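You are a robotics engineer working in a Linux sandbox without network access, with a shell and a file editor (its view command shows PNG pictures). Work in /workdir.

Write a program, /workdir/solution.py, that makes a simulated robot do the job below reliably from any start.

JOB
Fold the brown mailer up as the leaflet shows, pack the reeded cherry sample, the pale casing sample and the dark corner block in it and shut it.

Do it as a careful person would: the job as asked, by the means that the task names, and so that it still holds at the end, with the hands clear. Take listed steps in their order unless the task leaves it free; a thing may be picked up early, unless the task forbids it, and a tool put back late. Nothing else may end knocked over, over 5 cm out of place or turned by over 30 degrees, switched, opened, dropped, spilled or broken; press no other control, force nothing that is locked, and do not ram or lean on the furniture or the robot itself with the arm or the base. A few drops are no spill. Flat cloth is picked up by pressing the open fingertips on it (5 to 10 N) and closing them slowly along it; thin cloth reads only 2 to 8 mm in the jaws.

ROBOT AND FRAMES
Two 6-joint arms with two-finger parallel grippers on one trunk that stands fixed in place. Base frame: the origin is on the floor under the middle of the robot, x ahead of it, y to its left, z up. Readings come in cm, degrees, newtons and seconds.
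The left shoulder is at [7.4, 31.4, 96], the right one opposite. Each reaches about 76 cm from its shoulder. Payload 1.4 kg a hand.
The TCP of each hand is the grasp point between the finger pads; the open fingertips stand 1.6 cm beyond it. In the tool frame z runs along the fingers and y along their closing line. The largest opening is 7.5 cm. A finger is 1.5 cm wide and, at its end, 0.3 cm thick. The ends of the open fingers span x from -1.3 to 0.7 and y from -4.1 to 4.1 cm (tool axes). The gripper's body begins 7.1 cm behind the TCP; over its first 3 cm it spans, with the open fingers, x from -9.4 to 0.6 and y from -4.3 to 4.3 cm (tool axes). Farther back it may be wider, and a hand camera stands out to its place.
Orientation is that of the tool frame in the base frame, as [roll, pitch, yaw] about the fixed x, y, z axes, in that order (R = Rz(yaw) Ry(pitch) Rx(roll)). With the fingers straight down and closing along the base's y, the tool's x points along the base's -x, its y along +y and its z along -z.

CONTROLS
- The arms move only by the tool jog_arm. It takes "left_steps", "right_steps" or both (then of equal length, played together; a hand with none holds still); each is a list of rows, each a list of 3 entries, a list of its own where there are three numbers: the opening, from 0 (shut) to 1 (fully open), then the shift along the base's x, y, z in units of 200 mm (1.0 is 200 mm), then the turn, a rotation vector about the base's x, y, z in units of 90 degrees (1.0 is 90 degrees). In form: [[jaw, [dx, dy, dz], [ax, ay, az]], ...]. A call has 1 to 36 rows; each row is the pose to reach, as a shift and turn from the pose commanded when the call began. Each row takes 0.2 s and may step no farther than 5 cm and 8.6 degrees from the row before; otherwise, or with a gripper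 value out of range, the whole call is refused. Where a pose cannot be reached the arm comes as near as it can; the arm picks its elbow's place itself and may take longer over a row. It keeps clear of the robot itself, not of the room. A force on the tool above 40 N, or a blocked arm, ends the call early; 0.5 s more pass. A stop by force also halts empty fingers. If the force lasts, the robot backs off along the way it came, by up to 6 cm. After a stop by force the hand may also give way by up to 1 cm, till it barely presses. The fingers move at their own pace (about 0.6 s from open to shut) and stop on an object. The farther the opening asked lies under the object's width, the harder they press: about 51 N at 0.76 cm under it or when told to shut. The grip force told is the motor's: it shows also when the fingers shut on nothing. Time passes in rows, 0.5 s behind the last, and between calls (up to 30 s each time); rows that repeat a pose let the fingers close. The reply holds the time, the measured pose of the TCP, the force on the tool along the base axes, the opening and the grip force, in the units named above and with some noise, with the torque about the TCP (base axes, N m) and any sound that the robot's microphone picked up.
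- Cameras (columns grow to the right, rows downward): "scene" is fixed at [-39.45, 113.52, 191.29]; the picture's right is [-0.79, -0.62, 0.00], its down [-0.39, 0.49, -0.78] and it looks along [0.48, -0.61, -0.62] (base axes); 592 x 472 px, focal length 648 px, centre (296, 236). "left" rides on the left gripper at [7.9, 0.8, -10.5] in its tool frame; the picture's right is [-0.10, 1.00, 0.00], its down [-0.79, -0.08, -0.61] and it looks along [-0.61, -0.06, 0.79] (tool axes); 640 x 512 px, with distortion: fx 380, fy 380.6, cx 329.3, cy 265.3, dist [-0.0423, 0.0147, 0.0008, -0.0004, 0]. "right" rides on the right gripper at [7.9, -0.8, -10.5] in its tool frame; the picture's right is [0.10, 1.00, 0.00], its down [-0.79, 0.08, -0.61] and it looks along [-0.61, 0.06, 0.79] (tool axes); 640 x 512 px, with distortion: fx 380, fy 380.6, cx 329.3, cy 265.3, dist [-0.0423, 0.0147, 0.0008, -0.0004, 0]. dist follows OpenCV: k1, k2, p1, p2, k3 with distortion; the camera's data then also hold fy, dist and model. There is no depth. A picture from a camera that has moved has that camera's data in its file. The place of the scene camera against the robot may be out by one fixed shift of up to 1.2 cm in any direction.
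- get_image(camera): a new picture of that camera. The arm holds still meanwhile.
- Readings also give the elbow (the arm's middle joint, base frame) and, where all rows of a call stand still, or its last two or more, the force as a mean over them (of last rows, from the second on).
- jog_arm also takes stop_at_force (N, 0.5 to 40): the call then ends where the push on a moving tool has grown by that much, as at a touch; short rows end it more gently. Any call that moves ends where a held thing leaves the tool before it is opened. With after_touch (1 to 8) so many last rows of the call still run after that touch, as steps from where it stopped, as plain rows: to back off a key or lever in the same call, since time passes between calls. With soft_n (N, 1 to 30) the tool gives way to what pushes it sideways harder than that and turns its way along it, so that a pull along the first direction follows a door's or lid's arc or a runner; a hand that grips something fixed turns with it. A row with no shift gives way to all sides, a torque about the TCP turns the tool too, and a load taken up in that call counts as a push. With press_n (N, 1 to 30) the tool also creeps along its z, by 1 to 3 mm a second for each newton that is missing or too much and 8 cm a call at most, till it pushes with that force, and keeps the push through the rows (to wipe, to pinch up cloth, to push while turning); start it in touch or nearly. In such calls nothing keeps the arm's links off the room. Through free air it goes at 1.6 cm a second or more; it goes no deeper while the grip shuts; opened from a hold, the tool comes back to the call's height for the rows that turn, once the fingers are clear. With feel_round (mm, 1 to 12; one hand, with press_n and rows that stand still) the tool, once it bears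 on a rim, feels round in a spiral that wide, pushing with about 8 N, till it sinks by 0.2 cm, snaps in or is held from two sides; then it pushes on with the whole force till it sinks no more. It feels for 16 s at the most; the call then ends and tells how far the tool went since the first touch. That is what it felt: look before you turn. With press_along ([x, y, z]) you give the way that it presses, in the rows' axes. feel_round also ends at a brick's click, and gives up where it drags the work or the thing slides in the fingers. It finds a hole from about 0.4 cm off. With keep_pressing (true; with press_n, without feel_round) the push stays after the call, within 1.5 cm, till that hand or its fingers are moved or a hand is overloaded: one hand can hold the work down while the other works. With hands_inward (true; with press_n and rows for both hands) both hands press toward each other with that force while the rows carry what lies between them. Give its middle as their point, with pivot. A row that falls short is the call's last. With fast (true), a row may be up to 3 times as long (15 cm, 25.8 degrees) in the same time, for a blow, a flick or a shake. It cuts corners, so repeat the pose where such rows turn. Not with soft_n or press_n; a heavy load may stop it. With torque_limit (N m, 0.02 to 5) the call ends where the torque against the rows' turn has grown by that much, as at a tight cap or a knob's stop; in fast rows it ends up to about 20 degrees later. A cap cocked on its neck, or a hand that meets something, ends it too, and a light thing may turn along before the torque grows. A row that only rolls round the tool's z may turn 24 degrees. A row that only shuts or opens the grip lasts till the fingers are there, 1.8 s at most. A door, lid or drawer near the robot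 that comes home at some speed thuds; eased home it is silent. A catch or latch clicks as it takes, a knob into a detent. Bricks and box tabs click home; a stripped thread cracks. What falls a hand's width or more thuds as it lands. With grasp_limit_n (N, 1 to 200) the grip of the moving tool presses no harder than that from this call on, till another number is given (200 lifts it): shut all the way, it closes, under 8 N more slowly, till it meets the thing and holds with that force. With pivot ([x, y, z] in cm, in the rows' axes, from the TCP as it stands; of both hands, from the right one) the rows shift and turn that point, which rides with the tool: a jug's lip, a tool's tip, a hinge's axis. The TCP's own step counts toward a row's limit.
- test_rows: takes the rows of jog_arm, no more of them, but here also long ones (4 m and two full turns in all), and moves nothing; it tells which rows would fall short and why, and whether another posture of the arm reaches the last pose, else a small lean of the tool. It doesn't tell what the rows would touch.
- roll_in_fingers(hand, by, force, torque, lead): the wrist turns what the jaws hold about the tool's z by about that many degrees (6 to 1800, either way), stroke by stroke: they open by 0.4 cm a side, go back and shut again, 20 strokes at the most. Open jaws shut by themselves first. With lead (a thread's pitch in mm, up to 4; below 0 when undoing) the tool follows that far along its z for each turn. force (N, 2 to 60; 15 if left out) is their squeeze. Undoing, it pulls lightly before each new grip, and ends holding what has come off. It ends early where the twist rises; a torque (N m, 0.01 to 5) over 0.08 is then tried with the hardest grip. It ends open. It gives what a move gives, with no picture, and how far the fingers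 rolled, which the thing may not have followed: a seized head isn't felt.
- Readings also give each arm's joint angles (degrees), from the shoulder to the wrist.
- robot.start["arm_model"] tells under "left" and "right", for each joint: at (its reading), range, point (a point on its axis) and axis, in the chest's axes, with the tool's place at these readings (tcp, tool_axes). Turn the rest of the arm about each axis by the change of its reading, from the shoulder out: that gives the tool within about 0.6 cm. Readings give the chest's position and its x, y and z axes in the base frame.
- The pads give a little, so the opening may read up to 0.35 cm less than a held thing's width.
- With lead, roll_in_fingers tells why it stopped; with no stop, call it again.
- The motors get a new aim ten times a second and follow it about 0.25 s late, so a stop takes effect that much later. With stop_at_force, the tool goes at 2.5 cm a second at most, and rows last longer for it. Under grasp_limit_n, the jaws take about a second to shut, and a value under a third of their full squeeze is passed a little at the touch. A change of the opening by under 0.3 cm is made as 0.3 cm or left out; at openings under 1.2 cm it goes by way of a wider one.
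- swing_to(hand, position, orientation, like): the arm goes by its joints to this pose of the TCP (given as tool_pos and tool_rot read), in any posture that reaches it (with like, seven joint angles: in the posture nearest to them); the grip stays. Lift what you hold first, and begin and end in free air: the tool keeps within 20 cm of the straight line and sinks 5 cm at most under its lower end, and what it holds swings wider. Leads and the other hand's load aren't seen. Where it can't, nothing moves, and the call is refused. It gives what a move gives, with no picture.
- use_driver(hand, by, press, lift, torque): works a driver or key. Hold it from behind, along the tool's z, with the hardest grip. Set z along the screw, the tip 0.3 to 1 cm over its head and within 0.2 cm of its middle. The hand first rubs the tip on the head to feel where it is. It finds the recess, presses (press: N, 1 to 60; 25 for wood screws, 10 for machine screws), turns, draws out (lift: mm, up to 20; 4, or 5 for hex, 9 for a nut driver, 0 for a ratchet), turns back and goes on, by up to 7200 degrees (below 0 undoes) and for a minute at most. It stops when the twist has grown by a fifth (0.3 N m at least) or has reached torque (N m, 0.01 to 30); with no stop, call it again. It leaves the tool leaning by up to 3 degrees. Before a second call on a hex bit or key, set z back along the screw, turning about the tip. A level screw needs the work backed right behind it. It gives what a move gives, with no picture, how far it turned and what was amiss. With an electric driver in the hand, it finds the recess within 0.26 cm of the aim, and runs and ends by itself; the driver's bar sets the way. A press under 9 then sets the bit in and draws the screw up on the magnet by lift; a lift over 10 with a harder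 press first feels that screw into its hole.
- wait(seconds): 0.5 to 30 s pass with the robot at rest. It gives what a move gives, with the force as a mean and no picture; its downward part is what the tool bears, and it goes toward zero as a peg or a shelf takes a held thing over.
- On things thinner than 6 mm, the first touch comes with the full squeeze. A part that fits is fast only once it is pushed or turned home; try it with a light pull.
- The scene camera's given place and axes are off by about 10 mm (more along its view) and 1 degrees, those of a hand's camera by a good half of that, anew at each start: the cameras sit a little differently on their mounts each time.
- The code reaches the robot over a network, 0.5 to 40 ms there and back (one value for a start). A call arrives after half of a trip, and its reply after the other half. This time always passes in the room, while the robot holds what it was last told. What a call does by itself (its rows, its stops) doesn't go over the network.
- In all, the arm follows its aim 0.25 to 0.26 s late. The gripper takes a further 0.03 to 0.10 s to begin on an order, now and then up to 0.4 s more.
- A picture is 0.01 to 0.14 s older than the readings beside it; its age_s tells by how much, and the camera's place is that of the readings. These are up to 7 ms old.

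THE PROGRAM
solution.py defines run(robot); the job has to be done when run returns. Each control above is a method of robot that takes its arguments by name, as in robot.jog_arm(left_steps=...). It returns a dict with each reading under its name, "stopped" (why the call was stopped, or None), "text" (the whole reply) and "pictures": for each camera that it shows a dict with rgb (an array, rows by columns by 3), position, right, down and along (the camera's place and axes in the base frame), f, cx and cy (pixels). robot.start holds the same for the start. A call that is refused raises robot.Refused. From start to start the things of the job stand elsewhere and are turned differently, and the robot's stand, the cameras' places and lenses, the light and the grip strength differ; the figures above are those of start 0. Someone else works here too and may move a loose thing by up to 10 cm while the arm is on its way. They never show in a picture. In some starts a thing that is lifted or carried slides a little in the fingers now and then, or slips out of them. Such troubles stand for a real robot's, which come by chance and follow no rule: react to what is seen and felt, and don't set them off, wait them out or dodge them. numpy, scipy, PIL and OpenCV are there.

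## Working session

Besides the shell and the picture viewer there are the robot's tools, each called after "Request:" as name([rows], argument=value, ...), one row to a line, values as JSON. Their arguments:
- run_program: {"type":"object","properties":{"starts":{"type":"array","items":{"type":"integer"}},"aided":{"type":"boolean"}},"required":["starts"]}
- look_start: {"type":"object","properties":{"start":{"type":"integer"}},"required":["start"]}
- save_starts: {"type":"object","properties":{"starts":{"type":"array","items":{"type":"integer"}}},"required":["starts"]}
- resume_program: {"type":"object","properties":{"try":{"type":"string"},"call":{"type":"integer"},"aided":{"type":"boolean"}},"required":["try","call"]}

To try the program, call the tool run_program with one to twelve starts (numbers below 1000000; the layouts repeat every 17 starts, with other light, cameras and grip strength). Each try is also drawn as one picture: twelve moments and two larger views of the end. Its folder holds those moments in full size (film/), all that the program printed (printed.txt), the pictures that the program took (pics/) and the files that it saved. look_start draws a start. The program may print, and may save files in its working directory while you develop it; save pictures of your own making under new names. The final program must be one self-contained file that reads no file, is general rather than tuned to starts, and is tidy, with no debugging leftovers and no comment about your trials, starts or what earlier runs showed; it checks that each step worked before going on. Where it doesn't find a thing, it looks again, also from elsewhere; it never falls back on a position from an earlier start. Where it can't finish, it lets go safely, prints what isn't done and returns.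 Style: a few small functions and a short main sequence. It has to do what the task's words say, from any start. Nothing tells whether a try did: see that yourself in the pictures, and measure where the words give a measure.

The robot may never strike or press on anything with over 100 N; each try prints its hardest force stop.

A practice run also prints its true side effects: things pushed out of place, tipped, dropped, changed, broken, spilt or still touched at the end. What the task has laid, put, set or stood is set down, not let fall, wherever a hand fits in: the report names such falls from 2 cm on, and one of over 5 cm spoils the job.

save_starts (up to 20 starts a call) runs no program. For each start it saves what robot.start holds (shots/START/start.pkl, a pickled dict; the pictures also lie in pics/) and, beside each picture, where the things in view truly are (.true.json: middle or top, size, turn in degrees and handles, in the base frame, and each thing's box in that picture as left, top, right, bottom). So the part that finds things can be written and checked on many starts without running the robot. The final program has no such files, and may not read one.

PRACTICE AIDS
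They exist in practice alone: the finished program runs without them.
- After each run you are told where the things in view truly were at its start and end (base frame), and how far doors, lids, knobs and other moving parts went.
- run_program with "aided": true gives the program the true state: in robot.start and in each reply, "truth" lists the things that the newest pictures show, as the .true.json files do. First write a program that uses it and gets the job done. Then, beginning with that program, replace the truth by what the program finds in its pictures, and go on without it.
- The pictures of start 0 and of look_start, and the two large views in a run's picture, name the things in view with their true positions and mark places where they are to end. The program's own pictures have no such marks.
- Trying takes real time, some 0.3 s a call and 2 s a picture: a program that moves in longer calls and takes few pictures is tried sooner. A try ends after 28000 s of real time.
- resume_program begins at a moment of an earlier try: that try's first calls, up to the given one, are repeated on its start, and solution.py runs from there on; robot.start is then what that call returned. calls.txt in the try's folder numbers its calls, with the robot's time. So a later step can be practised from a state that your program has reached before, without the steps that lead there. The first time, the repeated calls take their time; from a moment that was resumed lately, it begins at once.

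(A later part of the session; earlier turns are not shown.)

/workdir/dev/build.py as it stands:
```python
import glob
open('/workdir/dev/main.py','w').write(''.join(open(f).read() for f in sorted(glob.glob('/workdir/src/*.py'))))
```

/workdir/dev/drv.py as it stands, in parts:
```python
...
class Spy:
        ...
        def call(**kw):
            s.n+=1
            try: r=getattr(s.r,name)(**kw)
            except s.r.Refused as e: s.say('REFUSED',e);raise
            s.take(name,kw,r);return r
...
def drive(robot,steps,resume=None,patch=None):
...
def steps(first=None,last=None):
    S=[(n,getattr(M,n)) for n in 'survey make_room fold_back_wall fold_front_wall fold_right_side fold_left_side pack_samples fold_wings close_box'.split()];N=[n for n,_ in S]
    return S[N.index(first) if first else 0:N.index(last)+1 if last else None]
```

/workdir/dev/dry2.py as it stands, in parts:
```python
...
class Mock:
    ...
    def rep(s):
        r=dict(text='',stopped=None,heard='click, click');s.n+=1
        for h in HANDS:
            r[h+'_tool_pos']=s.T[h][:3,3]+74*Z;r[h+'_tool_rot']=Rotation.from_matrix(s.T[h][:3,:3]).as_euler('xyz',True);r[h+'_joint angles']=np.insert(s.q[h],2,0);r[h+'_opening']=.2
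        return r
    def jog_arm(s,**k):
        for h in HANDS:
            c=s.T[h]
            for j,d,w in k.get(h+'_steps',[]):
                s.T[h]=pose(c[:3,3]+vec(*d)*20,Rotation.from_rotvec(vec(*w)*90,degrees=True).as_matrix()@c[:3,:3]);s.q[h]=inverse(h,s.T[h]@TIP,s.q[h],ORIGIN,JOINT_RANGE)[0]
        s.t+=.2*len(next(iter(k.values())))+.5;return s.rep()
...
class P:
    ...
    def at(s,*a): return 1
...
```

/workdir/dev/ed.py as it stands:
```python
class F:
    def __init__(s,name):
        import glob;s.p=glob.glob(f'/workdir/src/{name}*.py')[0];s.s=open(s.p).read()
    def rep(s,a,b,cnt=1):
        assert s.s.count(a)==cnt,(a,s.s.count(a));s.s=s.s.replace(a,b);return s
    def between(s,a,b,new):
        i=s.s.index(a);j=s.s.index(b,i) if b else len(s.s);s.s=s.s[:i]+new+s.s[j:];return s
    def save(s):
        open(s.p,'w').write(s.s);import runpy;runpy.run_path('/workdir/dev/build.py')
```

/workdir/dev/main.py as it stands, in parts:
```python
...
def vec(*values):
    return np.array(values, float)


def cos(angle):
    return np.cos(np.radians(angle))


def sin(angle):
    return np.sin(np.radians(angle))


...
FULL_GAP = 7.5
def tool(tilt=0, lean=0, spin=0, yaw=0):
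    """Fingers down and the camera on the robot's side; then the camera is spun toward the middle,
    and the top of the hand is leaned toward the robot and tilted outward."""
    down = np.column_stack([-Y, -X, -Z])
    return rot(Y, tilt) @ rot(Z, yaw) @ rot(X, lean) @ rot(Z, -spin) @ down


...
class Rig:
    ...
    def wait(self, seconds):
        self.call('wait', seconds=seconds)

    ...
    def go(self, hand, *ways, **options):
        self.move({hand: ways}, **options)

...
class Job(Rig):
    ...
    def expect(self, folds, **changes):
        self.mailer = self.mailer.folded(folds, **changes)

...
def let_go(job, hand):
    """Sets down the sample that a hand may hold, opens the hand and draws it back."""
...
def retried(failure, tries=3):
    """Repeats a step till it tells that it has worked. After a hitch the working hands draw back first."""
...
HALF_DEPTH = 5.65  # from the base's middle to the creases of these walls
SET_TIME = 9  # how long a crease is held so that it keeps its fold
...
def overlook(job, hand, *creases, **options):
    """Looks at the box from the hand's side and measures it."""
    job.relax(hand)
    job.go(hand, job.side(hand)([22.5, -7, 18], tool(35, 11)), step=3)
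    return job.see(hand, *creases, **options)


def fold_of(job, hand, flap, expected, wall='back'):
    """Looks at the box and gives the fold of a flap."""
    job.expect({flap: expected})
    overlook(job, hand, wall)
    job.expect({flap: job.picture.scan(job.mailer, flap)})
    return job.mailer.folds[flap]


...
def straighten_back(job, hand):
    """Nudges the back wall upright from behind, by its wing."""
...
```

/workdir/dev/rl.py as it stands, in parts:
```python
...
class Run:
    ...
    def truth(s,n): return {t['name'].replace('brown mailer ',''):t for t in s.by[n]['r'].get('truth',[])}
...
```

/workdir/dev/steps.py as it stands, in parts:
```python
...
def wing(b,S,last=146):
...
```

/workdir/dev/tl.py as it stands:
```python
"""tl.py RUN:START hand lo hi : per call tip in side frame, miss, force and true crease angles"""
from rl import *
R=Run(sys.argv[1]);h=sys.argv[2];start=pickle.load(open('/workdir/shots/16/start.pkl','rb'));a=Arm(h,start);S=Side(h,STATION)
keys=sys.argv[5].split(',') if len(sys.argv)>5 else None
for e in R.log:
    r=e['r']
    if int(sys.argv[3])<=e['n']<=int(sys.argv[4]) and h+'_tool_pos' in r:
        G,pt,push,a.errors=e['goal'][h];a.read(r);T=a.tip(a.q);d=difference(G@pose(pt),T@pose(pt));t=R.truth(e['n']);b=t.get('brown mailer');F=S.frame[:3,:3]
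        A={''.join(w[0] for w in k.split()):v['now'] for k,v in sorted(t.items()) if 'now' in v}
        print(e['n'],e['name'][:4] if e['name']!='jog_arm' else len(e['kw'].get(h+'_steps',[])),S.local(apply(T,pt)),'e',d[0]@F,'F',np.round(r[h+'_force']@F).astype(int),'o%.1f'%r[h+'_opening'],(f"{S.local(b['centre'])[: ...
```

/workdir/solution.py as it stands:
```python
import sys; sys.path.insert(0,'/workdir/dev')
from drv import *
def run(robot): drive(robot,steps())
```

```bash
cd /workdir; K=bw,rbe,rlw,row,l; python dev/tl.py 91:10 right 203 212 $K; echo; python dev/tl.py 90:6 right 193 209 $K; echo;  python dev/tl.py 90:10 right 212 224 $K; echo; python dev/tl.py 91:7 right 214 233 $K; echo;  python dev/tl.py 91:5 right 192 211 $K
```

```text
204 16 [11.2 10.4  2.5] e [ 0.1 -0.1 -0.3] F [ 0  9 -2] o0.0 [0.2 0.7] -89 t0 bw=82 rbe=-13 rlw=0 row=0  
205 18 [11.2  2.8  2.3] e [-0.2  0.   0.2] F [2 2 4] o0.0 [0.2 0.7] -89 t0 bw=92 rbe=82 rlw=0 row=-0  
206 4 [9.1 2.2 1.8] e [-0.3 -0.2 -0. ] F [ 2 -2  2] o0.0 [0.2 0.7] -89 t0 bw=92 rbe=110 rlw=0 row=0  
207 2 [9.1 2.3 1.8] e [-0.3 -0.1  0. ] F [ 0  0 -3] o0.0 [0.2 0.7] -89 t0 bw=92 rbe=111 rlw=0 row=0  
208 4 [7.4 3.6 2. ] e [0.  0.4 0.2] F [ 2 -3  2] o0.0 [0.2 0.7] -89 t0 bw=85 rbe=141 rlw=0 row=0  
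209 2 [7.4 3.5 1.9] e [0.  0.3 0.1] F [0 1 1] o0.0 [0.2 0.7] -89 t0 bw=85 rbe=141 rlw=0 row=0  
210 2 [7.4 3.2 1.8] e [-0.1 -0.   0. ] F [ 0  0 -3] o0.0 [0.2 0.7] -89 t0 bw=85 rbe=137 rlw=0 row=0  
211 wait [7.3 3.2 1.8] e [-0.1 -0.   0. ] F [ 1  1 -3] o0.0 [0.2 0.7] -89 t0 bw=85 rbe=137 rlw=0 row=-0  
212 8 [12.8  2.8 10. ] e [-0.  -0.1 -0.2] F [-1  0 -4] o0.0 [0.2 0.7] -89 t0 bw=85 rbe=80 rlw=0 row=-0  

194 14 [13.5  9.5  2.9] e [0.2 0.1 0. ] F [0 4 0] o0.0 [0.6 0.3] -89 t0 bw=82 rbe=-9 rlw=0 row=0  
195 12 [12.6  5.1  3.5] e [1.1 1.9 1.4] F [7 1 7] o0.0 [ 0.1 -0.6] -89 t0 bw=94 rbe=37 rlw=0 row=-0  
196 2 [11.6  4.5  3.3] e [0.  1.3 1.2] F [4 0 5] o0.0 [ 0.1 -0.6] -89 t0 bw=93 rbe=52 rlw=0 row=-0  
197 2 [11.6  4.4  3.2] e [-0.   1.2  1.1] F [4 2 6] o0.0 [ 0.1 -0.6] -89 t0 bw=93 rbe=53 rlw=0 row=-0  
198 2 [11.6  4.3  3.2] e [-0.   1.1  1. ] F [4 3 4] o0.0 [ 0.1 -0.6] -89 t0 bw=93 rbe=53 rlw=0 row=-0  
199 2 [11.6  4.3  3. ] e [-0.   1.   0.9] F [4 3 7] o0.0 [ 0.1 -0.6] -89 t0 bw=93 rbe=54 rlw=0 row=-0  
200 4 [9.  1.7 0.9] e [-0.6 -1.2 -0.9] F [ 3 -2  3] o0.0 [-0.  -0.7] -89 t0 bw=92 rbe=105 rlw=0 row=0  
201 2 [9.  1.7 1. ] e [-0.5 -1.1 -0.8] F [2 0 0] o0.0 [-0.  -0.7] -89 t0 bw=92 rbe=106 rlw=0 row=0  
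202 2 [9.1 1.8 1. ] e [-0.4 -1.1 -0.8] F [ 1  0 -1] o0.0 [-0.  -0.7] -89 t0 bw=92 rbe=105 rlw=0 row=0  
203 2 [9.3 2.1 1. ] e [-0.2 -0.8 -0.8] F [0 1 1] o0.0 [-0.  -0.7] -89 t0 bw=92 rbe=103 rlw=0 row=0  
204 2 [9.6 2.6 1.3] e [ 0.1 -0.3 -0.5] F [-1  0 -2] o0.0 [-0.  -0.7] -89 t0 bw=92 rbe=102 rlw=0 row=0  
205 4 [8.3 3.4 1. ] e [ 0.8 -0.3 -0.8] F [ 2 -3  2] o0.0 [-0.  -0.7] -89 t0 bw=92 rbe=125 rlw=0 row=0  
206 2 [8.  3.5 1.3] e [ 0.4 -0.1 -0.5] F [ 2 -2 -3] o0.0 [-0.  -0.7] -89 t0 bw=89 rbe=131 rlw=0 row=0  
207 2 [7.6 3.5 1.5] e [ 0.1 -0.1 -0.2] F [ 2 -2 -2] o0.0 [-0.  -0.7] -89 t0 bw=86 rbe=138 rlw=0 row=0  
208 wait [7.6 3.6 1.6] e [ 0.  -0.  -0.2] F [ 2 -2 -1] o0.0 [-0.  -0.7] -89 t0 bw=86 rbe=140 rlw=0 row=0  
209 8 [13.1  3.3 10.3] e [0.1 0.  0.1] F [-1 -1 -3] o0.0 [ 0.1 -0.7] -89 t0 bw=86 rbe=83 rlw=0 row=0  

213 14 [12.8  9.9  3.2] e [0.1 0.2 0.4] F [1 3 0] o0.0 [-0.1  1.3] -89 t0 bw=82 rbe=-12 rlw=0 row=0  
214 2 [12.8  9.7  2.9] e [ 0. -0.  0.] F [0 0 1] o0.0 [-0.1  1.3] -89 t0 bw=83 rbe=-10 rlw=0 row=0  
215 12 [10.9  3.7  2.4] e [-0.2  0.1  0.2] F [3 2 2] o0.0 [-0.1  1.2] -89 t0 bw=92 rbe=81 rlw=0 row=-0  
216 2 [10.8  3.5  2.3] e [-0.2 -0.1  0.2] F [ 1  2 -2] o0.0 [-0.1  1.2] -89 t0 bw=92 rbe=83 rlw=0 row=-0  
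217 2 [10.9  3.5  2.1] e [-0.2 -0.1 -0. ] F [ 2 -2  3] o0.0 [-0.1  1.2] -89 t0 bw=92 rbe=83 rlw=0 row=-0  
218 4 [8.9 2.9 1.6] e [-0.1 -0.3 -0.2] F [ 2 -1  1] o0.0 [-0.1  1.2] -89 t0 bw=92 rbe=110 rlw=0 row=-0  
219 2 [9.  3.1 1.8] e [-0.  -0.1  0. ] F [ 1 -1 -3] o0.0 [-0.1  1.2] -89 t0 bw=91 rbe=111 rlw=0 row=-0  
220 4 [7.1 4.3 2. ] e [0.  0.3 0.2] F [ 2 -4  3] o0.0 [-0.1  1.2] -89 t0 bw=85 l=0 rbe=143 rlw=0 row=-0  
221 2 [6.8 4.2 2.1] e [-0.2  0.2  0.4] F [ 2 -1 -4] o0.0 [-0.1  1.2] -89 t0 bw=85 l=0 rbe=144 rlw=0 row=-0  
222 2 [7.  4.1 1.9] e [-0.   0.1  0.1] F [ 0 -1  0] o0.0 [-0.1  1.2] -89 t0 bw=85 l=0 rbe=142 rlw=0 row=-0  
223 wait [7.  4.  1.9] e [-0.   0.   0.1] F [1 0 0] o0.0 [-0.1  1.2] -89 t0 bw=85 l=0 rbe=142 rlw=0 row=-0  
224 8 [12.5  3.7 10.2] e [-0.   0.1  0. ] F [-1  0 -3] o0.0 [-0.1  1.2] -89 t0 bw=85 rbe=84 rlw=0 row=-0  

215 16 [11.3 10.3  2.2] e [ 0.4 -0.2 -0.6] F [ 0  8 -3] o0.0 [0.  0.7] -89 t1 bw=81 rbe=-14 rlw=0 row=0  
216 2 [10.9 10.4  2.6] e [-0.  -0.1 -0.2] F [ 0  1 -1] o0.0 [0.  0.7] -89 t1 bw=81 rbe=-14 rlw=0 row=0  
217 18 [12.2  5.   3.9] e [0.9 2.2 1.7] F [7 3 4] o0.0 [-1.1 -0.6] -88 t0 bw=94 rbe=27 rlw=0 row=0  
218 2 [12.1  5.   3.9] e [0.8 2.1 1.7] F [6 2 7] o0.0 [-1.1 -0.6] -88 t0 bw=94 rbe=28 rlw=0 row=0  
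219 2 [12.   4.9  3.8] e [0.7 2.  1.7] F [10  3  6] o0.0 [-1.2 -0.6] -88 t0 bw=94 rbe=28 rlw=0 row=0  
220 2 [11.8  4.7  3.8] e [0.4 1.9 1.6] F [10  3 10] o0.0 [-1.3 -0.7] -88 t0 bw=95 rbe=28 rlw=0 row=0  
221 2 [11.6  4.6  3.6] e [0.2 1.7 1.5] F [9 2 9] o0.0 [-1.5 -0.8] -88 t0 bw=95 rbe=29 rlw=0 row=0  
222 4 [8.2 2.7 2. ] e [-1.1  0.1  0.2] F [4 2 5] o0.0 [-2.7 -1.1] -86 t0 bw=92 rbe=80 rlw=0 row=0  
223 2 [8.  1.  0.9] e [-1.3 -1.5 -0.9] F [1 3 1] o0.0 [-2.6 -1.1] -86 t0 bw=92 rbe=90 rlw=0 row=0  
224 2 [8.1 0.7 1. ] e [-1.2 -1.9 -0.9] F [0 1 0] o0.0 [-2.5 -1.1] -87 t0 bw=92 rbe=90 rlw=0 row=0  
225 2 [8.5 0.8 1. ] e [-0.8 -1.7 -0.8] F [ 0 -1  0] o0.0 [-2.4 -1.1] -87 t0 bw=92 rbe=90 rlw=0 row=0  
226 2 [8.8 1.1 1. ] e [-0.5 -1.4 -0.8] F [ 0 -1  1] o0.0 [-2.2 -1. ] -87 t0 bw=92 rbe=88 rlw=0 row=0  
227 4 [8.2 2.7 0.9] e [ 0.9 -0.7 -0.8] F [ 5 -4  7] o0.0 [-2.3 -0.4] -87 t0 bw=92 rbe=91 rlw=0 row=0  
228 2 [8.1 3.3 1.1] e [ 0.8 -0.  -0.7] F [3 0 0] o0.0 [-2.3 -0.4] -87 t0 bw=92 rbe=91 rlw=0 row=0  
229 2 [7.5 3.  0.9] e [ 0.2 -0.3 -0.9] F [2 0 3] o0.0 [-2.3 -0.4] -87 t0 bw=90 rbe=101 rlw=0 row=0  
230 2 [7.4 2.9 1. ] e [ 0.1 -0.4 -0.8] F [ 1  1 -1] o0.0 [-2.3 -0.4] -87 t0 bw=84 rbe=99 rlw=0 row=0  
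231 2 [7.4 2.8 1.1] e [ 0.  -0.5 -0.7] F [1 1 0] o0.0 [-2.3 -0.4] -87 t0 bw=81 rbe=98 rlw=0 row=0  
232 wait [7.4 2.8 1.1] e [ 0.1 -0.5 -0.7] F [ 1  0 -2] o0.0 [-2.3 -0.4] -87 t0 bw=81 rbe=98 rlw=0 row=0  
233 8 [12.8  2.8 10.3] e [-0.  -0.2  0.1] F [-1 -4 -2] o0.0 [-2.1 -0.5] -87 t0 bw=80 rbe=56 rlw=0 row=0  

193 16 [10.9 11.2  3. ] e [0.  0.4 0.2] F [ 1  5 -2] o0.0 [0.5 0.4] -89 t1 bw=82 l=0 rbe=-14 rlw=0 row=0  
194 2 [10.9 10.9  3. ] e [0.  0.1 0.2] F [-1 -5  1] o0.0 [0.5 0.4] -89 t1 bw=82 l=0 rbe=-14 rlw=0 row=0  
195 18 [12.3  5.1  3.6] e [1.  2.  1.4] F [6 3 4] o0.0 [-0.2 -0.6] -89 t0 bw=94 rbe=34 rlw=0 row=-0  
196 2 [11.3  4.4  3.4] e [-0.   1.3  1.3] F [5 2 6] o0.0 [-0.2 -0.6] -89 t0 bw=93 rbe=50 rlw=0 row=-0  
197 2 [11.3  4.3  3.4] e [-0.   1.2  1.2] F [5 2 5] o0.0 [-0.2 -0.6] -89 t0 bw=93 rbe=51 rlw=0 row=-0  
198 2 [11.2  4.2  3.3] e [-0.1  1.1  1.1] F [5 3 6] o0.0 [-0.2 -0.6] -89 t0 bw=93 rbe=51 rlw=0 row=-0  
199 2 [11.2  4.2  3.2] e [-0.1  1.   1. ] F [5 3 6] o0.0 [-0.2 -0.7] -89 t0 bw=93 rbe=52 rlw=0 row=-0  
200 4 [9.5 2.  1. ] e [ 0.3 -0.7 -0.9] F [ 8 -3  8] o0.0 [-0.4 -0.7] -89 t0 bw=92 rbe=91 rlw=0 row=0  
201 2 [9.4 2.2 1. ] e [ 0.2 -0.6 -0.8] F [ 7 -2  4] o0.0 [-0.4 -0.7] -88 t0 bw=92 rbe=91 rlw=0 row=0  
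202 2 [9.4 2.2 1. ] e [ 0.2 -0.6 -0.8] F [6 0 2] o0.0 [-0.4 -0.7] -88 t0 bw=92 rbe=91 rlw=0 row=0  
203 2 [9.4 2.2 1. ] e [ 0.2 -0.6 -0.8] F [ 4 -1  4] o0.0 [-0.5 -0.6] -88 t0 bw=92 rbe=91 rlw=0 row=0  
204 2 [9.5 2.2 1.1] e [ 0.2 -0.6 -0.7] F [3 0 1] o0.0 [-0.5 -0.6] -88 t0 bw=92 rbe=91 rlw=0 row=0  
205 4 [6.7 2.5 1.1] e [-0.5 -1.  -0.7] F [ 3 -3  2] o0.0 [-0.6 -0.5] -88 t0 bw=91 rbe=128 rlw=0 row=0  
206 2 [6.8 2.7 1.1] e [-0.5 -0.8 -0.6] F [ 1 -1 -3] o0.0 [-0.6 -0.5] -88 t0 bw=91 rbe=129 rlw=0 row=0  
207 2 [6.9 3.  1.3] e [-0.4 -0.5 -0.5] F [ 2 -1 -1] o0.0 [-0.6 -0.5] -88 t0 bw=91 rbe=132 rlw=0 row=0  
208 2 [7.1 3.3 1.5] e [-0.2 -0.2 -0.3] F [ 0  0 -4] o0.0 [-0.6 -0.5] -88 t0 bw=90 rbe=133 rlw=0 row=0  
209 2 [7.2 3.4 1.6] e [-0.1 -0.1 -0.2] F [ 0  0 -3] o0.0 [-0.6 -0.5] -88 t0 bw=89 rbe=133 rlw=0 row=0  
210 wait [7.3 3.4 1.6] e [-0.  -0.1 -0.2] F [ 0  0 -2] o0.0 [-0.6 -0.5] -88 t0 bw=89 rbe=132 rlw=0 row=0  
211 8 [12.7  3.4 10.1] e [ 0.   0.1 -0.1] F [-1  0 -2] o0.0 [-0.6 -0.5] -88 t0 bw=89 rbe=78 rlw=0 row=0  
```

```bash
cd /workdir; K=bw,fw,rbe,rfe,row,rwt,riw; python dev/tl.py 91:10 right 263 287 $K; echo; python dev/tl.py 91:0 right 246 256 $K; echo;  python dev/tl.py 91:5 right 253 264 $K; echo; python dev/tl.py 90:10 right 274 285 $K; echo;  python dev/tl.py 90:6 right 250 261 $K
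```

```text
263 4 [14.6 -0.1  2.4] e [ 0.4 -0.2 -0.8] F [ 1  2 -4] o0.0 [0.2 0.3] -90 t0 bw=88 fw=90 rbe=82 rfe=86 riw=1 row=34 rwt=87  
264 10 [10.8 -0.   5.1] e [-0.3 -0.2  0.4] F [ 6  2 -1] o0.0 [0.2 0.4] -90 t0 bw=86 fw=90 rbe=90 rfe=90 riw=1 row=90 rwt=87  
265 2 [10.8  0.2  5. ] e [-0.2  0.   0.2] F [ 3 -1 -3] o0.0 [0.2 0.4] -90 t0 bw=86 fw=90 rbe=90 rfe=90 riw=1 row=90 rwt=87  
266 2 [10.9  0.1  4.9] e [-0.2 -0.1  0.1] F [ 3  2 -1] o0.0 [0.2 0.4] -90 t0 bw=86 fw=90 rbe=90 rfe=90 riw=1 row=90 rwt=87  
267 wait [10.8  0.   4.9] e [-0.2 -0.2  0.1] F [ 3  2 -1] o0.0 [0.2 0.4] -90 t0 bw=86 fw=90 rbe=90 rfe=90 riw=1 row=90 rwt=87  
268 9 [21.8  0.2  9. ] e [-0.1  0.1  0. ] F [ 1  1 -2] o0.0 [0.2 0.3] -90 t0 bw=86 fw=90 rfe=86 riw=1 row=51 rwt=87  
269 4 [23.3 -6.9 18. ] e [-0.1  0.   0. ] F [ 0  0 -3] o0.0 [0.2 0.3] -90 t0 bw=86 fw=90 rfe=86 riw=1  
271 9 [16.3 -0.3  4.3] e [-0.1 -0.1 -0.1] F [3 1 4] o6.0 [0.2 0.3] -90 t0 bw=86 fw=90 rbe=84 rfe=86 riw=1 row=51 rwt=87  
272 7 [13.3 -0.4  3.3] e [ 0.1 -0.3 -0.2] F [ 1 -1  3] o6.0 [0.2 0.3] -90 t0 bw=86 fw=90 rbe=84 rfe=87 riw=1 row=56 rwt=92  
273 11 [10.6 -0.5  3.6] e [ 0.3 -0.3 -0.5] F [ 6 -4  3] o6.0 [0.2 0.3] -90 t0 bw=86 fw=90 rbe=90 rfe=90 riw=2 row=90 rwt=98  
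274 2 [10.6 -0.5  3.7] e [ 0.3 -0.3 -0.4] F [ 2  1 -1] o6.0 [0.2 0.3] -90 t0 bw=86 fw=90 rbe=90 rfe=90 riw=3 row=90 rwt=98  
275 2 [10.5 -0.5  3.7] e [ 0.2 -0.3 -0.4] F [ 4  1 -2] o6.0 [0.2 0.3] -90 t0 bw=86 fw=90 rbe=90 rfe=90 riw=3 row=90 rwt=98  
276 13 [10.7 -0.   2.6] e [0.4 0.1 0.6] F [0 0 5] o3.5 [0.2 0.4] -89 t0 bw=86 fw=90 rbe=90 rfe=90 riw=49 row=90 rwt=100  
277 2 [10.6 -0.1  2. ] e [0.3 0.  0.1] F [ 2 -2  7] o3.5 [0.2 0.4] -89 t0 bw=86 fw=90 rbe=90 rfe=90 riw=52 row=90 rwt=100  
278 2 [10.6 -0.1  1.9] e [ 0.3  0.  -0.1] F [1 1 4] o3.5 [0.2 0.4] -89 t0 bw=86 fw=90 rbe=90 rfe=90 riw=53 row=90 rwt=100  
279 10 [10.1  0.1  2. ] e [-0.2  0.3  0.4] F [-1  2  2] o0.8 [0.  0.4] -89 t0 bw=86 fw=90 rbe=90 rfe=90 riw=110 row=90 rwt=70  
280 wait [10.1  0.1  2. ] e [-0.2  0.3  0.4] F [-2  2  2] o0.8 [0.  0.4] -89 t0 bw=86 fw=90 rbe=90 rfe=90 riw=110 row=90 rwt=70  
281 4 [10.5 -0.4  1.3] e [-0.1 -0.2 -0.3] F [ 2 -4  0] o2.0 [0.  0.4] -89 t0 bw=86 fw=90 rbe=90 rfe=90 riw=109 row=90 rwt=70  
282 5 [10.1 -0.3  1.4] e [-0.2 -0.1 -0.2] F [-2  3  0] o0.8 [0.  0.4] -89 t0 bw=86 fw=90 rbe=90 rfe=90 riw=110 row=90 rwt=70  
283 wait [10.1 -0.3  1.4] e [-0.2 -0.1 -0.2] F [-2  4  0] o0.8 [0.  0.4] -89 t0 bw=86 fw=90 rbe=90 rfe=90 riw=110 row=90 rwt=70  
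284 4 [10.5 -0.3  1.4] e [-0.2 -0.2 -0.2] F [ 3 -2  1] o2.0 [0.  0.4] -89 t0 bw=86 fw=90 rbe=90 rfe=90 riw=109 row=90 rwt=70  
285 5 [10.1 -0.2  1.5] e [-0.2 -0.  -0.1] F [-2  3  1] o0.8 [0.  0.4] -89 t0 bw=86 fw=90 rbe=90 rfe=90 riw=110 row=90 rwt=70  
286 wait [10.1 -0.2  1.4] e [-0.2 -0.1 -0.2] F [-2  4 -1] o0.8 [0.  0.4] -89 t0 bw=86 fw=90 rbe=90 rfe=90 riw=111 row=90 rwt=70  
287 4 [10.5 -0.2  1.3] e [-0.2 -0.1 -0.3] F [ 3 -2  1] o2.0 [0.  0.4] -89 t0 bw=86 fw=90 rbe=90 rfe=90 riw=109 row=90 rwt=70  

246 9 [16.4 -0.1  4.3] e [ 0.1 -0.1 -0.1] F [ 1 -1  3] o6.0 [0.4 0.4] -89 t0 bw=82 fw=89 rbe=80 rfe=87 riw=1 row=50 rwt=79  
247 7 [13.3 -0.2  3.4] e [ 0.1 -0.2 -0.1] F [2 0 2] o6.0 [0.4 0.4] -89 t0 bw=82 fw=89 rbe=80 rfe=87 riw=1 row=53 rwt=94  
248 11 [10.6 -0.2  4. ] e [ 0.2 -0.2 -0.1] F [ 8 -6  6] o6.1 [0.4 0.4] -89 t0 bw=84 fw=89 rbe=122 rfe=92 riw=10 row=90 rwt=85  
249 2 [10.6 -0.2  4. ] e [ 0.2 -0.2 -0.1] F [ 9 -4  6] o6.1 [0.4 0.4] -89 t0 bw=85 fw=89 rbe=122 rfe=93 riw=11 row=90 rwt=85  
250 13 [10.8 -0.3  1.6] e [ 0.4 -0.3 -0.3] F [1 0 3] o3.6 [0.4 0.4] -89 t0 bw=83 fw=89 rbe=90 rfe=90 riw=78 row=90 rwt=76  
251 2 [10.8 -0.2  1.6] e [ 0.5 -0.2 -0.3] F [-3  4 -1] o3.7 [0.4 0.4] -89 t0 bw=83 fw=89 rbe=90 rfe=90 riw=77 row=90 rwt=77  
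252 2 [10.7 -0.3  1.6] e [ 0.3 -0.3 -0.3] F [0 3 0] o3.7 [0.4 0.4] -89 t0 bw=83 fw=89 rbe=90 rfe=90 riw=76 row=90 rwt=78  
253 10 [10.3 -0.   1.6] e [-0.1 -0.1 -0. ] F [-1  3  0] o0.8 [0.3 0.5] -89 t0 bw=84 fw=89 rbe=90 rfe=90 riw=111 row=90 rwt=69  
254 wait [10.3 -0.1  1.6] e [-0.  -0.1 -0. ] F [-1  3  0] o0.8 [0.3 0.5] -89 t0 bw=84 fw=89 rbe=90 rfe=90 riw=111 row=90 rwt=69  
255 4 [10.6  0.1  1.7] e [-0.   0.   0.1] F [ 3 -3  1] o2.0 [0.3 0.5] -89 t0 bw=84 fw=89 rbe=90 rfe=90 riw=109 row=90 rwt=70  
256 5 [10.3  0.2  1.7] e [-0.   0.2  0.1] F [-2  2 -2] o0.8 [0.4 0.5] -89 t0 bw=84 fw=89 rbe=90 rfe=90 riw=110 row=90 rwt=70  

253 9 [16.5  0.6  4.3] e [ 0.1 -0.2 -0.1] F [2 0 2] o6.0 [0.7 0. ] -90 t0 bw=84 fw=90 rbe=82 rfe=86 riw=1 row=51 rwt=90  
254 7 [13.4  0.5  3.4] e [ 0.1 -0.2 -0.1] F [1 1 1] o6.0 [0.7 0. ] -90 t0 bw=84 fw=90 rbe=83 rfe=86 riw=1 row=54 rwt=94  
255 11 [10.7  0.4  3.7] e [ 0.3 -0.4 -0.4] F [ 5 -6  4] o6.0 [0.7 0. ] -90 t0 bw=86 fw=90 rbe=104 rfe=90 riw=11 row=90 rwt=89  
256 2 [10.7  0.4  3.8] e [ 0.3 -0.4 -0.3] F [ 5 -2 -2] o6.0 [0.7 0. ] -90 t0 bw=86 fw=90 rbe=104 rfe=90 riw=10 row=90 rwt=90  
257 2 [10.7  0.4  3.8] e [ 0.2 -0.4 -0.3] F [ 5 -1  0] o6.0 [0.7 0. ] -90 t0 bw=86 fw=90 rbe=104 rfe=90 riw=10 row=90 rwt=90  
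258 13 [10.9  1.   2.6] e [0.4 0.3 0.7] F [ 1 -1  5] o3.6 [0.7 0. ] -90 t0 bw=87 fw=90 rbe=90 rfe=90 riw=51 row=90 rwt=99  
259 2 [10.8  1.   2.2] e [0.3 0.3 0.3] F [1 0 4] o3.6 [0.7 0. ] -90 t0 bw=87 fw=90 rbe=90 rfe=90 riw=52 row=90 rwt=99  
260 2 [10.7  1.   2.1] e [0.3 0.3 0.1] F [2 0 5] o3.6 [0.7 0. ] -90 t0 bw=87 fw=90 rbe=90 rfe=90 riw=53 row=90 rwt=99  
261 10 [10.2  1.2  2. ] e [-0.3  0.4  0.4] F [-2  3  2] o0.8 [0.6 0. ] -90 t0 bw=87 fw=90 rbe=90 rfe=90 riw=108 row=90 rwt=72  
262 wait [10.2  1.2  2. ] e [-0.3  0.4  0.4] F [-1  4  2] o0.8 [0.6 0. ] -90 t0 bw=87 fw=90 rbe=90 rfe=90 riw=108 row=90 rwt=72  
263 4 [10.6  0.6  1.3] e [-0.1 -0.1 -0.3] F [ 3 -3  1] o2.0 [0.6 0. ] -90 t0 bw=88 fw=90 rbe=90 rfe=90 riw=95 row=90 rwt=84  click, click
264 6 [10.6  0.2  1.8] e [ 0.6 -0.6 -1. ] F [-2  1  1] o0.9 [ 0.8 -0.1] -90 t0 bw=88 fw=90 rbe=90 rfe=90 riw=95 row=90 rwt=85  

274 9 [16.3  0.2  4.3] e [ 0.2 -0.1 -0.1] F [1 0 2] o6.0 [0.  0.3] -89 t0 bw=89 fw=91 rbe=86 rfe=87 riw=1 row=51 rwt=87  
275 7 [13.1  0.2  3.4] e [ 0.1 -0.1 -0.1] F [1 1 1] o6.0 [0.  0.3] -89 t0 bw=89 fw=91 rbe=86 rfe=88 riw=1 row=55 rwt=90  
276 11 [10.4 -0.1  3.7] e [ 0.3 -0.4 -0.4] F [ 5 -3  2] o6.0 [0.  0.3] -89 t0 bw=89 fw=91 rbe=90 rfe=90 riw=2 row=90 rwt=97  
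277 2 [10.3 -0.1  3.8] e [ 0.2 -0.4 -0.3] F [ 4 -2 -1] o6.0 [0.  0.3] -89 t0 bw=89 fw=91 rbe=90 rfe=90 riw=2 row=90 rwt=97  
278 2 [10.3 -0.1  3.9] e [ 0.2 -0.4 -0.2] F [ 3  4 -1] o6.0 [0.  0.3] -89 t0 bw=89 fw=91 rbe=90 rfe=90 riw=2 row=90 rwt=97  
279 13 [10.5  0.6  2.5] e [0.4 0.2 0.6] F [1 0 4] o3.5 [-0.1  0.3] -89 t0 bw=89 fw=91 rbe=90 rfe=90 riw=49 row=90 rwt=100  
280 2 [10.4  0.6  2.1] e [0.2 0.2 0.2] F [ 1 -1  5] o3.5 [-0.1  0.3] -89 t0 bw=89 fw=91 rbe=90 rfe=90 riw=51 row=90 rwt=100  
281 2 [10.4  0.5  1.9] e [ 0.2  0.2 -0. ] F [ 3 -4  4] o3.5 [-0.1  0.3] -89 t0 bw=89 fw=91 rbe=90 rfe=90 riw=53 row=90 rwt=100  
282 10 [9.9 0.8 2. ] e [-0.2  0.5  0.4] F [-1  3  2] o0.8 [-0.2  0.3] -88 t0 bw=87 fw=91 rbe=90 rfe=90 riw=108 row=90 rwt=72  
283 wait [9.9 0.8 2. ] e [-0.2  0.5  0.4] F [-2  3  1] o0.8 [-0.2  0.3] -88 t0 bw=87 fw=91 rbe=90 rfe=90 riw=108 row=90 rwt=72  
284 4 [10.3  0.2  1.2] e [-0.2 -0.1 -0.4] F [ 2 -3  1] o2.0 [-0.2  0.3] -88 t0 bw=88 fw=91 rbe=90 rfe=90 riw=98 row=90 rwt=82  click, click
285 6 [10.2 -0.2  1.8] e [ 0.6 -0.5 -1. ] F [-1  1  0] o0.9 [0.1 0.1] -89 t0 bw=88 fw=91 rbe=90 rfe=90 riw=98 row=90 rwt=82  

250 9 [16.   1.   4.3] e [ 0.1 -0.1 -0.1] F [1 0 2] o6.0 [ 0.1 -0.2] -89 t0 bw=87 fw=90 rbe=84 rfe=88 riw=1 row=51 rwt=88  
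251 7 [12.8  0.9  3.3] e [ 0.1 -0.2 -0.2] F [1 0 2] o6.0 [ 0.1 -0.2] -89 t0 bw=87 fw=90 rbe=85 rfe=88 riw=1 row=55 rwt=92  
252 11 [10.1  0.7  3.7] e [ 0.2 -0.3 -0.4] F [ 6 -4  2] o6.0 [ 0.1 -0.2] -89 t0 bw=87 fw=90 rbe=90 rfe=90 riw=2 row=90 rwt=98  
253 2 [10.1  0.7  3.8] e [ 0.3 -0.3 -0.3] F [2 3 0] o6.0 [ 0.1 -0.2] -89 t0 bw=87 fw=90 rbe=90 rfe=90 riw=2 row=90 rwt=98  
254 2 [10.1  0.7  3.8] e [ 0.2 -0.3 -0.3] F [ 3  1 -2] o6.0 [ 0.1 -0.2] -89 t0 bw=87 fw=90 rbe=90 rfe=90 riw=2 row=90 rwt=98  
255 13 [10.3  1.2  2.5] e [0.4 0.1 0.6] F [0 0 6] o3.5 [ 0.1 -0.2] -89 t0 bw=87 fw=90 rbe=90 rfe=90 riw=50 row=90 rwt=100  
256 2 [10.2  1.1  2.1] e [0.3 0.1 0.2] F [ 2 -1  5] o3.5 [ 0.1 -0.2] -89 t0 bw=87 fw=90 rbe=90 rfe=90 riw=52 row=90 rwt=100  
257 2 [10.2  1.1  1.9] e [ 0.3  0.1 -0. ] F [2 0 6] o3.5 [ 0.1 -0.2] -89 t0 bw=87 fw=90 rbe=90 rfe=90 riw=53 row=90 rwt=100  
258 10 [9.7 1.4 2. ] e [-0.2  0.3  0.4] F [-2  2  2] o0.8 [-0.  -0.2] -88 t0 bw=87 fw=89 rbe=90 rfe=90 riw=104 row=90 rwt=77  
259 wait [9.7 1.4 2. ] e [-0.1  0.3  0.4] F [-1  1  2] o0.8 [-0.  -0.2] -88 t0 bw=87 fw=90 rbe=90 rfe=90 riw=104 row=90 rwt=77  
260 4 [10.1  1.   1.3] e [-0.1  0.  -0.3] F [ 3 -2  1] o2.0 [-0.  -0.2] -88 t0 bw=88 fw=90 rbe=90 rfe=90 riw=94 row=90 rwt=85  click, click
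261 6 [9.9 0.6 1.9] e [ 0.6 -0.4 -0.9] F [-3  4  0] o0.9 [ 0.2 -0.3] -89 t0 bw=88 fw=90 rbe=90 rfe=90 riw=95 row=90 rwt=86  
```

```bash
cd /workdir
cat > dev/x_lock.py <<'E'
import numpy as np
def run(robot):
    def show(tag,r):
        t={x['name'].replace('brown mailer ',''):x.get('now') for x in r['truth']}
        a,b,c=[np.radians(t['right '+k]) for k in('outer wall','wall top','inner wall')]
        x=9.83+6.29*np.cos(a)+.7*np.cos(a+b)+6.43*np.cos(a+b+c);z=.15+6.29*np.sin(a)+.7*np.sin(a+b)+6.43*np.sin(a+b+c)
        print(tag,np.degrees([a,b,c]).round(1),f'x{x:.2f} z{z:.2f}',t['back wall'],r['right_opening'],r['right_grip_force'],r.get('heard'),r['stopped'])
        return 'click' in str(r.get('heard'))
    def jaw(gap,n=3,**k): return show(f'{gap} {k}',robot.jog_arm(right_steps=[[gap/7.5,[0,0,0],[0,0,0]]]*n,**k))
    show('start',robot.start)
    for lim in (3,6,10,15,25):
        if jaw(0,6,grasp_limit_n=lim) or show('wait',robot.wait(seconds=3)) or jaw(0,6,grasp_limit_n=2) or show('wait',robot.wait(seconds=3)) or jaw(2): break
    jaw(2)
E
cp dev/x_lock.py solution.py; python - <<'E'
import sys;sys.path.insert(0,'dev')
from rl import *
for run,ns in ('91:10',range(279,288)),('91:0',range(253,262)),('91:5',(261,262,263,322,323,324)),('90:10',(282,283,284)),('90:6',(258,259,260,318,319,320)):
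    R=Run(run)
    for n in ns:
        t={k:v.get('now') for k,v in R.truth(n).items()};h='left' if n>300 else 'right'
        a,b,c=[np.radians(t[h+' '+k]) for k in('outer wall','wall top','inner wall')]
        x=9.83+6.29*np.cos(a)+.7*np.cos(a+b)+6.43*np.cos(a+b+c);z=.15+6.29*np.sin(a)+.7*np.sin(a+b)+6.43*np.sin(a+b+c)
        print(run,n,np.degrees([a,b,c]),f'x{x:.2f} z{z:.2f}',t['back wall'],R.by[n]['r'][h+'_opening'],R.by[n]['r'][h+'_grip_force'],R.by[n]['r'].get('heard') or '')
E
```

```text
91:10 279 [ 90.   70.3 109.8] x9.18 z0.25 86.3 0.83 56.6 
91:10 280 [ 90.   70.3 109.8] x9.18 z0.25 86.3 0.83 57.3 
91:10 281 [ 89.8  69.7 108.8] x9.01 z0.26 86.3 2.04 0.1 
91:10 282 [ 90.   70.1 110.1] x9.19 z0.25 86.3 0.83 57.7 
91:10 283 [ 90.   70.  110.1] x9.18 z0.25 86.3 0.83 58.4 
91:10 284 [ 89.8  69.6 109. ] x9.02 z0.26 86.3 2.04 0.1 
91:10 285 [ 90.   69.6 110.5] x9.19 z0.25 86.3 0.83 58.7 
91:10 286 [ 90.   69.5 110.6] x9.19 z0.26 86.3 0.83 58.5 
91:10 287 [ 89.9  69.6 109.1] x9.03 z0.26 86.3 2.04 0.1 
91:0 253 [ 90.1  69.4 110.7] x9.19 z0.26 83.7 0.84 51.2 
91:0 254 [ 90.1  69.4 110.7] x9.19 z0.26 83.7 0.84 51.0 
91:0 255 [ 89.9  69.5 109.3] x9.04 z0.26 83.7 2.04 0.8 
91:0 256 [ 90.1  70.2 109.9] x9.18 z0.25 83.7 0.84 51.1 
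91:0 257 [ 90.1  70.2 109.9] x9.18 z0.25 83.7 0.84 50.4 
91:0 258 [ 89.8  69.5 109.1] x9.02 z0.26 83.7 2.04 0.6 
91:0 259 [ 90.1  68.8 111.2] x9.18 z0.26 83.7 0.84 50.4 
91:0 260 [ 90.1  68.8 111.3] x9.19 z0.26 83.7 0.84 50.4 
91:0 261 [ 89.7  69.8 107. ] x8.81 z0.27 83.7 2.04 0.8 
91:5 261 [ 89.9  72.5 107.7] x9.18 z0.22 86.9 0.84 52.0 
91:5 262 [ 89.9  72.5 107.7] x9.18 z0.22 86.9 0.84 51.9 
91:5 263 [89.6 84.2 95.1] x9.05 z0.09 87.9 2.04 0.0 click, clickTraceback (most recent call last):
  File "<stdin>", line 9, in <module>
KeyError: 'back wall'
```

Request:
resume_program(try="091_start10", call=281, aided=true)

```text
start 10: the program ran to its end; ended at 521 s after 6 calls; force stops 1, the hardest at 40 N; side effects: sample box front is still touched; sample box right side is still touched; picture: runs/092_start10/film.png
truly, at the start (base frame, cm): brown mailer middle [50.1, -8.3, 74.1], turned 170.0 degrees; reeded cherry sample middle [43.5, 29.8, 74.9], turned -92.0 degrees; brown mailer inside top [50.0, -8.7, 74.3], turned 170.0 degrees; pale casing sample middle [56.3, 30.6, 74.9], turned 62.0 degrees; dark corner block middle [63.2, -39.9, 74.9], turned -116.0 degrees; brown mailer right back ear middle [36.8, -14.9, 74.1], turned to 0.0 degrees (shut 90.0, open 0.0); brown mailer right wall top middle [33.8, -5.6, 74.1], turned to -0.0 degrees (shut 90.0, open 0.0); brown mailer right inner wall middle [30.5, -5.1, 74.1], turned to -0.0 degrees (shut 90.0, open 0.0); brown mailer right outer wall middle [37.3, -6.2, 74.1], turned to -0.0 degrees (shut 90.0, open 0.0); brown mailer right front ear middle [39.7, 2.2, 74.1], turned to -0.0 degrees (shut 90.0, open 0.0); brown mailer right lid wing middle [36.3, -23.8, 74.1], turned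 to 0.0 degrees (shut 90.0, open 0.0); brown mailer back wall middle [48.6, -17.0, 74.1], turned to -0.0 degrees (shut 90.0, open 0.0); brown mailer lid middle [47.2, -25.6, 74.1], turned to -0.0 degrees (shut 90.0, open 0.0); brown mailer front wall middle [51.6, 0.3, 74.1], turned to 0.0 degrees (shut 90.0, open 0.0); brown mailer tuck flap middle [45.9, -33.7, 74.1], turned to -0.0 degrees (shut 90.0, open 0.0); brown mailer left back ear middle [60.5, -18.9, 74.1], turned to 0.0 degrees (shut 90.0, open 0.0)
truly, at the end (base frame, cm): brown mailer middle [43.4, 0.0, 74.1], turned -89.0 degrees; reeded cherry sample middle [45.9, 46.3, 74.9], turned -80.0 degrees; brown mailer inside top [43.8, 0.0, 74.3], turned -89.0 degrees; pale casing sample middle [50.8, 53.2, 74.9], turned 100.0 degrees; dark corner block middle [63.2, -39.9, 74.9], turned -116.0 degrees; brown mailer right inner wall middle [43.6, -9.2, 77.5], turned to 98.2 degrees (shut 90.0, open 0.0); brown mailer right front ear middle [40.4, -9.6, 77.2], turned to 89.5 degrees (shut 90.0, open 0.0); brown mailer right outer wall middle [43.6, -9.9, 77.3], turned to 89.6 degrees (shut 90.0, open 0.0); brown mailer right wall top middle [43.6, -9.6, 80.5], turned to 81.1 degrees (shut 90.0, open 0.0); brown mailer right back ear middle [46.8, -9.5, 77.3], turned to 89.5 degrees (shut 90.0, open 0.0); brown mailer left front ear middle [37.5, 11.8, 77.2], turned to 0.1 degrees (shut 90.0, open 0.0); brown mailer front wall middle [37.7, -0.1, 77.3], turned to 90.0 degrees (shut 90.0, open 0.0); brown mailer left outer wall middle [43.1, 13.0, 74.2], turned to 0.7 degrees (shut 90.0, open 0.0); brown mailer back wall middle [49.2, 0.1, 77.3], turned to 88.0 degrees (shut 90.0, open 0.0); brown mailer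 right lid wing middle [49.5, -10.9, 86.0], turned to 1.3 degrees (shut 90.0, open 0.0); brown mailer left wall top middle [43.1, 16.4, 74.2], turned to 1.2 degrees (shut 90.0, open 0.0)
truly, parts that move: brown mailer right back ear turns from 90 (shut) to 0 (open) degrees: 0 at the start, -78.3 to 141.2 on the way, 89.5 at the end; brown mailer right wall top turns from 90 (shut) to 0 (open) degrees: -0 at the start, -0.1 to 147.7 on the way, 81.1 at the end; brown mailer right inner wall turns from 90 (shut) to 0 (open) degrees: -0 at the start, -0 to 109.8 on the way, 98.2 at the end; brown mailer right outer wall turns from 90 (shut) to 0 (open) degrees: -0 at the start, -0.1 to 90.4 on the way, 89.6 at the end; brown mailer right front ear turns from 90 (shut) to 0 (open) degrees: -0 at the start, -0.1 to 143.8 on the way, 89.5 at the end; brown mailer right lid wing turns from 90 (shut) to 0 (open) degrees: 0 at the start, 0 to 7.3 on the way, 1.3 at the end; brown mailer back wall turns from 90 (shut) to 0 (open) degrees: -0 at the start, -0.1 to 161.2 on the way, 88 at the end; brown mailer lid turns from 90 (shut) to 0 (open) degrees: -0 at the start, -0.2 to 4.2 on the way, 1.2 at the end
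start [ 89.8  69.7 108.8] x9.01 z0.26 86.3 2.04 0.0 None None
0 {'grasp_limit_n': 3} [ 90.2  73.2 106.9] x9.17 z0.21 86.3 0.94 6.7 None None
wait [ 90.2  75.1 105.1] x9.18 z0.19 86.3 0.94 7.4 None None
0 {'grasp_limit_n': 2} [ 90.2  78.  102.3] x9.18 z0.15 86.3 0.94 5.9 None None
wait [ 90.2  79.4 100.9] x9.18 z0.14 86.3 0.94 6.2 None None
2 {} [89.6 81.1 98.2] x9.06 z0.12 87.9 2.04 0.1 click, click None
2 {} [89.6 81.1 98.2] x9.06 z0.12 88.0 2.06 0.1 None None
```

```bash
cd /workdir
python - <<'E'
import sys;sys.path.insert(0,'dev')
from ed import F
F('a').rep('''    def relax(self, *hands):''','''    def jaws(self, hand, gap, force=200):
        """Moves the fingers alone, and limits their force from now on."""
        self.arms[hand].gap = gap
        self.call('jog_arm', grasp_limit_n=force, **{f'{hand}_steps': [[gap / FULL_GAP, [0] * 3, [0] * 3]] * 5})

    def relax(self, *hands):''').save()
F('d').between("    def at(angle, radius=4, z=None, force=0):","def swing_up",'''    def at(angle, radius=4, z=None, force=0):
        if wall == 'back':  # the hand leans late, or it would bear on the ear's top edge
            slope, z = 89, z or 1.8
            slant = np.interp(angle, [75, 105], [50, 45]), np.interp(angle, [30, 60, 90, 105], [0, 12, 35, 45])
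        else:
            slope, z = 90, z or 3
            slant = np.interp(angle, [45, 110], [15, 40]), 25 - max(0, angle) / 14.5
        inside = radius * sin(angle) - .6 * cos(angle)
        return side([9.5 + radius * cos(angle) + .5 * sin(angle),
                     end * (HALF_DEPTH + z * cos(slope) - inside * sin(slope)), z * sin(slope) + inside * cos(slope)],
                    tool(*slant), -force * vec(sin(angle), end * cos(angle), 0))

    if wall == 'back':  # this ear may have been bent far outward on the table
        approach, last = [at(0, 14, 12), at(-35, 9, 5), at(-66, 6.4), at(-66), at(-45), at(-25)], 143
    else:
        approach, last = [at(-30, 5, 11), at(-32)], 136
    job.go(hand, *approach, step=2, within=.3)
    for angles in (0, 15, 30), (45, 60), (75, 90), (105, 120), (last,):
        job.go(hand, *[at(angle, force=min(2, 1 + angle / 45)) for angle in angles], step=1, within=.3, tries=3)
    job.wait(SET_TIME)
    job.relax(hand)
    job.go(hand, at(110), at(90), at(70), at(60, 5, 10))
    return fold_of(job, hand, f'{hand} {wall} ear', 82) > 74


''').rep('''def straighten_back(job, hand):
    """Nudges the back wall upright from behind, by its wing."""
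    side, R = job.side(hand), tool(55, 5)
''','''def straighten_back(job, hand, least):
    """Nudges the back wall upright from behind, by its wing, unless it stands at this angle at least."""
    if job.mailer.folds['back'] >= least:
        return True
    side, R = job.side(hand), tool(55, 5)
''').rep("    return overlook(job, hand, 'back')[0] > 83\n","    return overlook(job, hand, 'back')[0] > least - 3\n").rep('''def lock_inner_wall(job, hand):
    """One finger backs the outer wall while the other folds the inner wall down till its tabs click home."""
    side = job.side(hand)
''','''@retried('the {} inner wall does not lock', 2)
def lock_inner_wall(job, hand):
    """One finger backs the outer wall while the other folds the inner wall down till its tabs click home."""
    straighten_back(job, hand, 85)
    side = job.side(hand)
''').between("    for gaps in (3.2, 2.8, 2.4","def fold_side",'''    job.go(hand, *[at(vec(10, 0, 1.6), 0, gap) for gap in (3.2, 2.8, 2.4, 2, 1.6, 1.2, .7, 0, 0, 0)], step=.4, turn=4)
    for forces in (2,), (2,), (200, 2), (2,):  # the tabs sink into their slots only under a light grip
        for force in forces:
            job.jaws(hand, 0, force)
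        job.wait(SET_TIME)
        job.jaws(hand, 2)
        if job.clicks >= clicks + 2:
            job.expect({f'{hand} {name}': 90 for name in ('outer', 'top', 'inner', 'back ear', 'front ear')})
            return True
    let_go(job, hand)
    overlook(job, hand, 'back')
    return False


''').rep("""    if job.mailer.folds['back'] < 86:
        straighten_back(job, hand)
""","""    straighten_back(job, hand, 86)
""").save()
E
python dev/dry2.py fold_back_wall fold_front_wall fold_right_side fold_left_side
cat > solution.py <<'E'
import sys; sys.path.insert(0,'/workdir/dev')
from drv import *
def run(robot): drive(robot,steps('fold_right_side'),resume='091_start7/fold_front_wall')
E
```

```text
[[np.True_, np.True_, np.True_, np.True_, np.True_, np.True_, np.True_, np.True_, np.True_], [np.True_, np.True_, np.True_, np.True_, np.True_, np.True_, np.True_, np.True_, np.True_]]
fold_back_wall 49 121
  near ['<module>', 'fold_front_wall'] left 0.6 [35.  -5.2 12.7] [ 60.  59.  43.  84. 126.  54.]
  near ['<module>', 'fold_front_wall'] left 0.31 [35.  -6.9 11.5] [ 60.  62.  38.  84. 123.  55.]
fold_front_wall 59 141
  near ['fold_side', 'repeated', 'fold_ear'] right 0.0 [ 54.4 -16.6   4.9] [-1. 78. 33. 70. 40. -1.]Traceback (most recent call last):
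  File "/workdir/dev/dry2.py", line 43, in <module>
    getattr(M,f)(job);print(f,r.n,round(r.t))
    ~~~~~~~~~~~~^^^^^
  File "/workdir/dev/main.py", line 1328, in fold_right_side
    fold_side(job, 'right')
    ~~~~~~~~~^^^^^^^^^^^^^^
  File "/workdir/dev/main.py", line 1319, in fold_side
    lock_inner_wall(job, hand)
    ~~~~~~~~~~~~~~~^^^^^^^^^^^
  File "/workdir/dev/main.py", line 693, in repeated
    if result := step(job, *arguments):
                 ~~~~^^^^^^^^^^^^^^^^^
  File "/workdir/dev/main.py", line 1301, in lock_inner_wall
    job.jaws(hand, 0, force)
    ~~~~~~~~^^^^^^^^^^^^^^^^
  File "/workdir/dev/main.py", line 306, in jaws
    self.call('jog_arm', grasp_limit_n=force, **{f'{hand}_steps': [[gap / FULL_GAP, [0] * 3, [0] * 3]] * 5})
    ~~~~~~~~~^^^^^^^^^^^^^^^^^^^^^^^^^^^^^^^^^^^^^^^^^^^^^^^^^^^^^^^^^^^^^^^^^^^^^^^^^^^^^^^^^^^^^^^^^^^^^^^
  File "/workdir/dev/main.py", line 281, in call
    reply = getattr(self.robot, control)(**arguments)
  File "/workdir/dev/dry2.py", line 20, in jog_arm
    s.t+=.2*len(next(iter(k.values())))+.5;return s.rep()
            ~~~^^^^^^^^^^^^^^^^^^^^^^^^
TypeError: object of type 'int' has no len()
```

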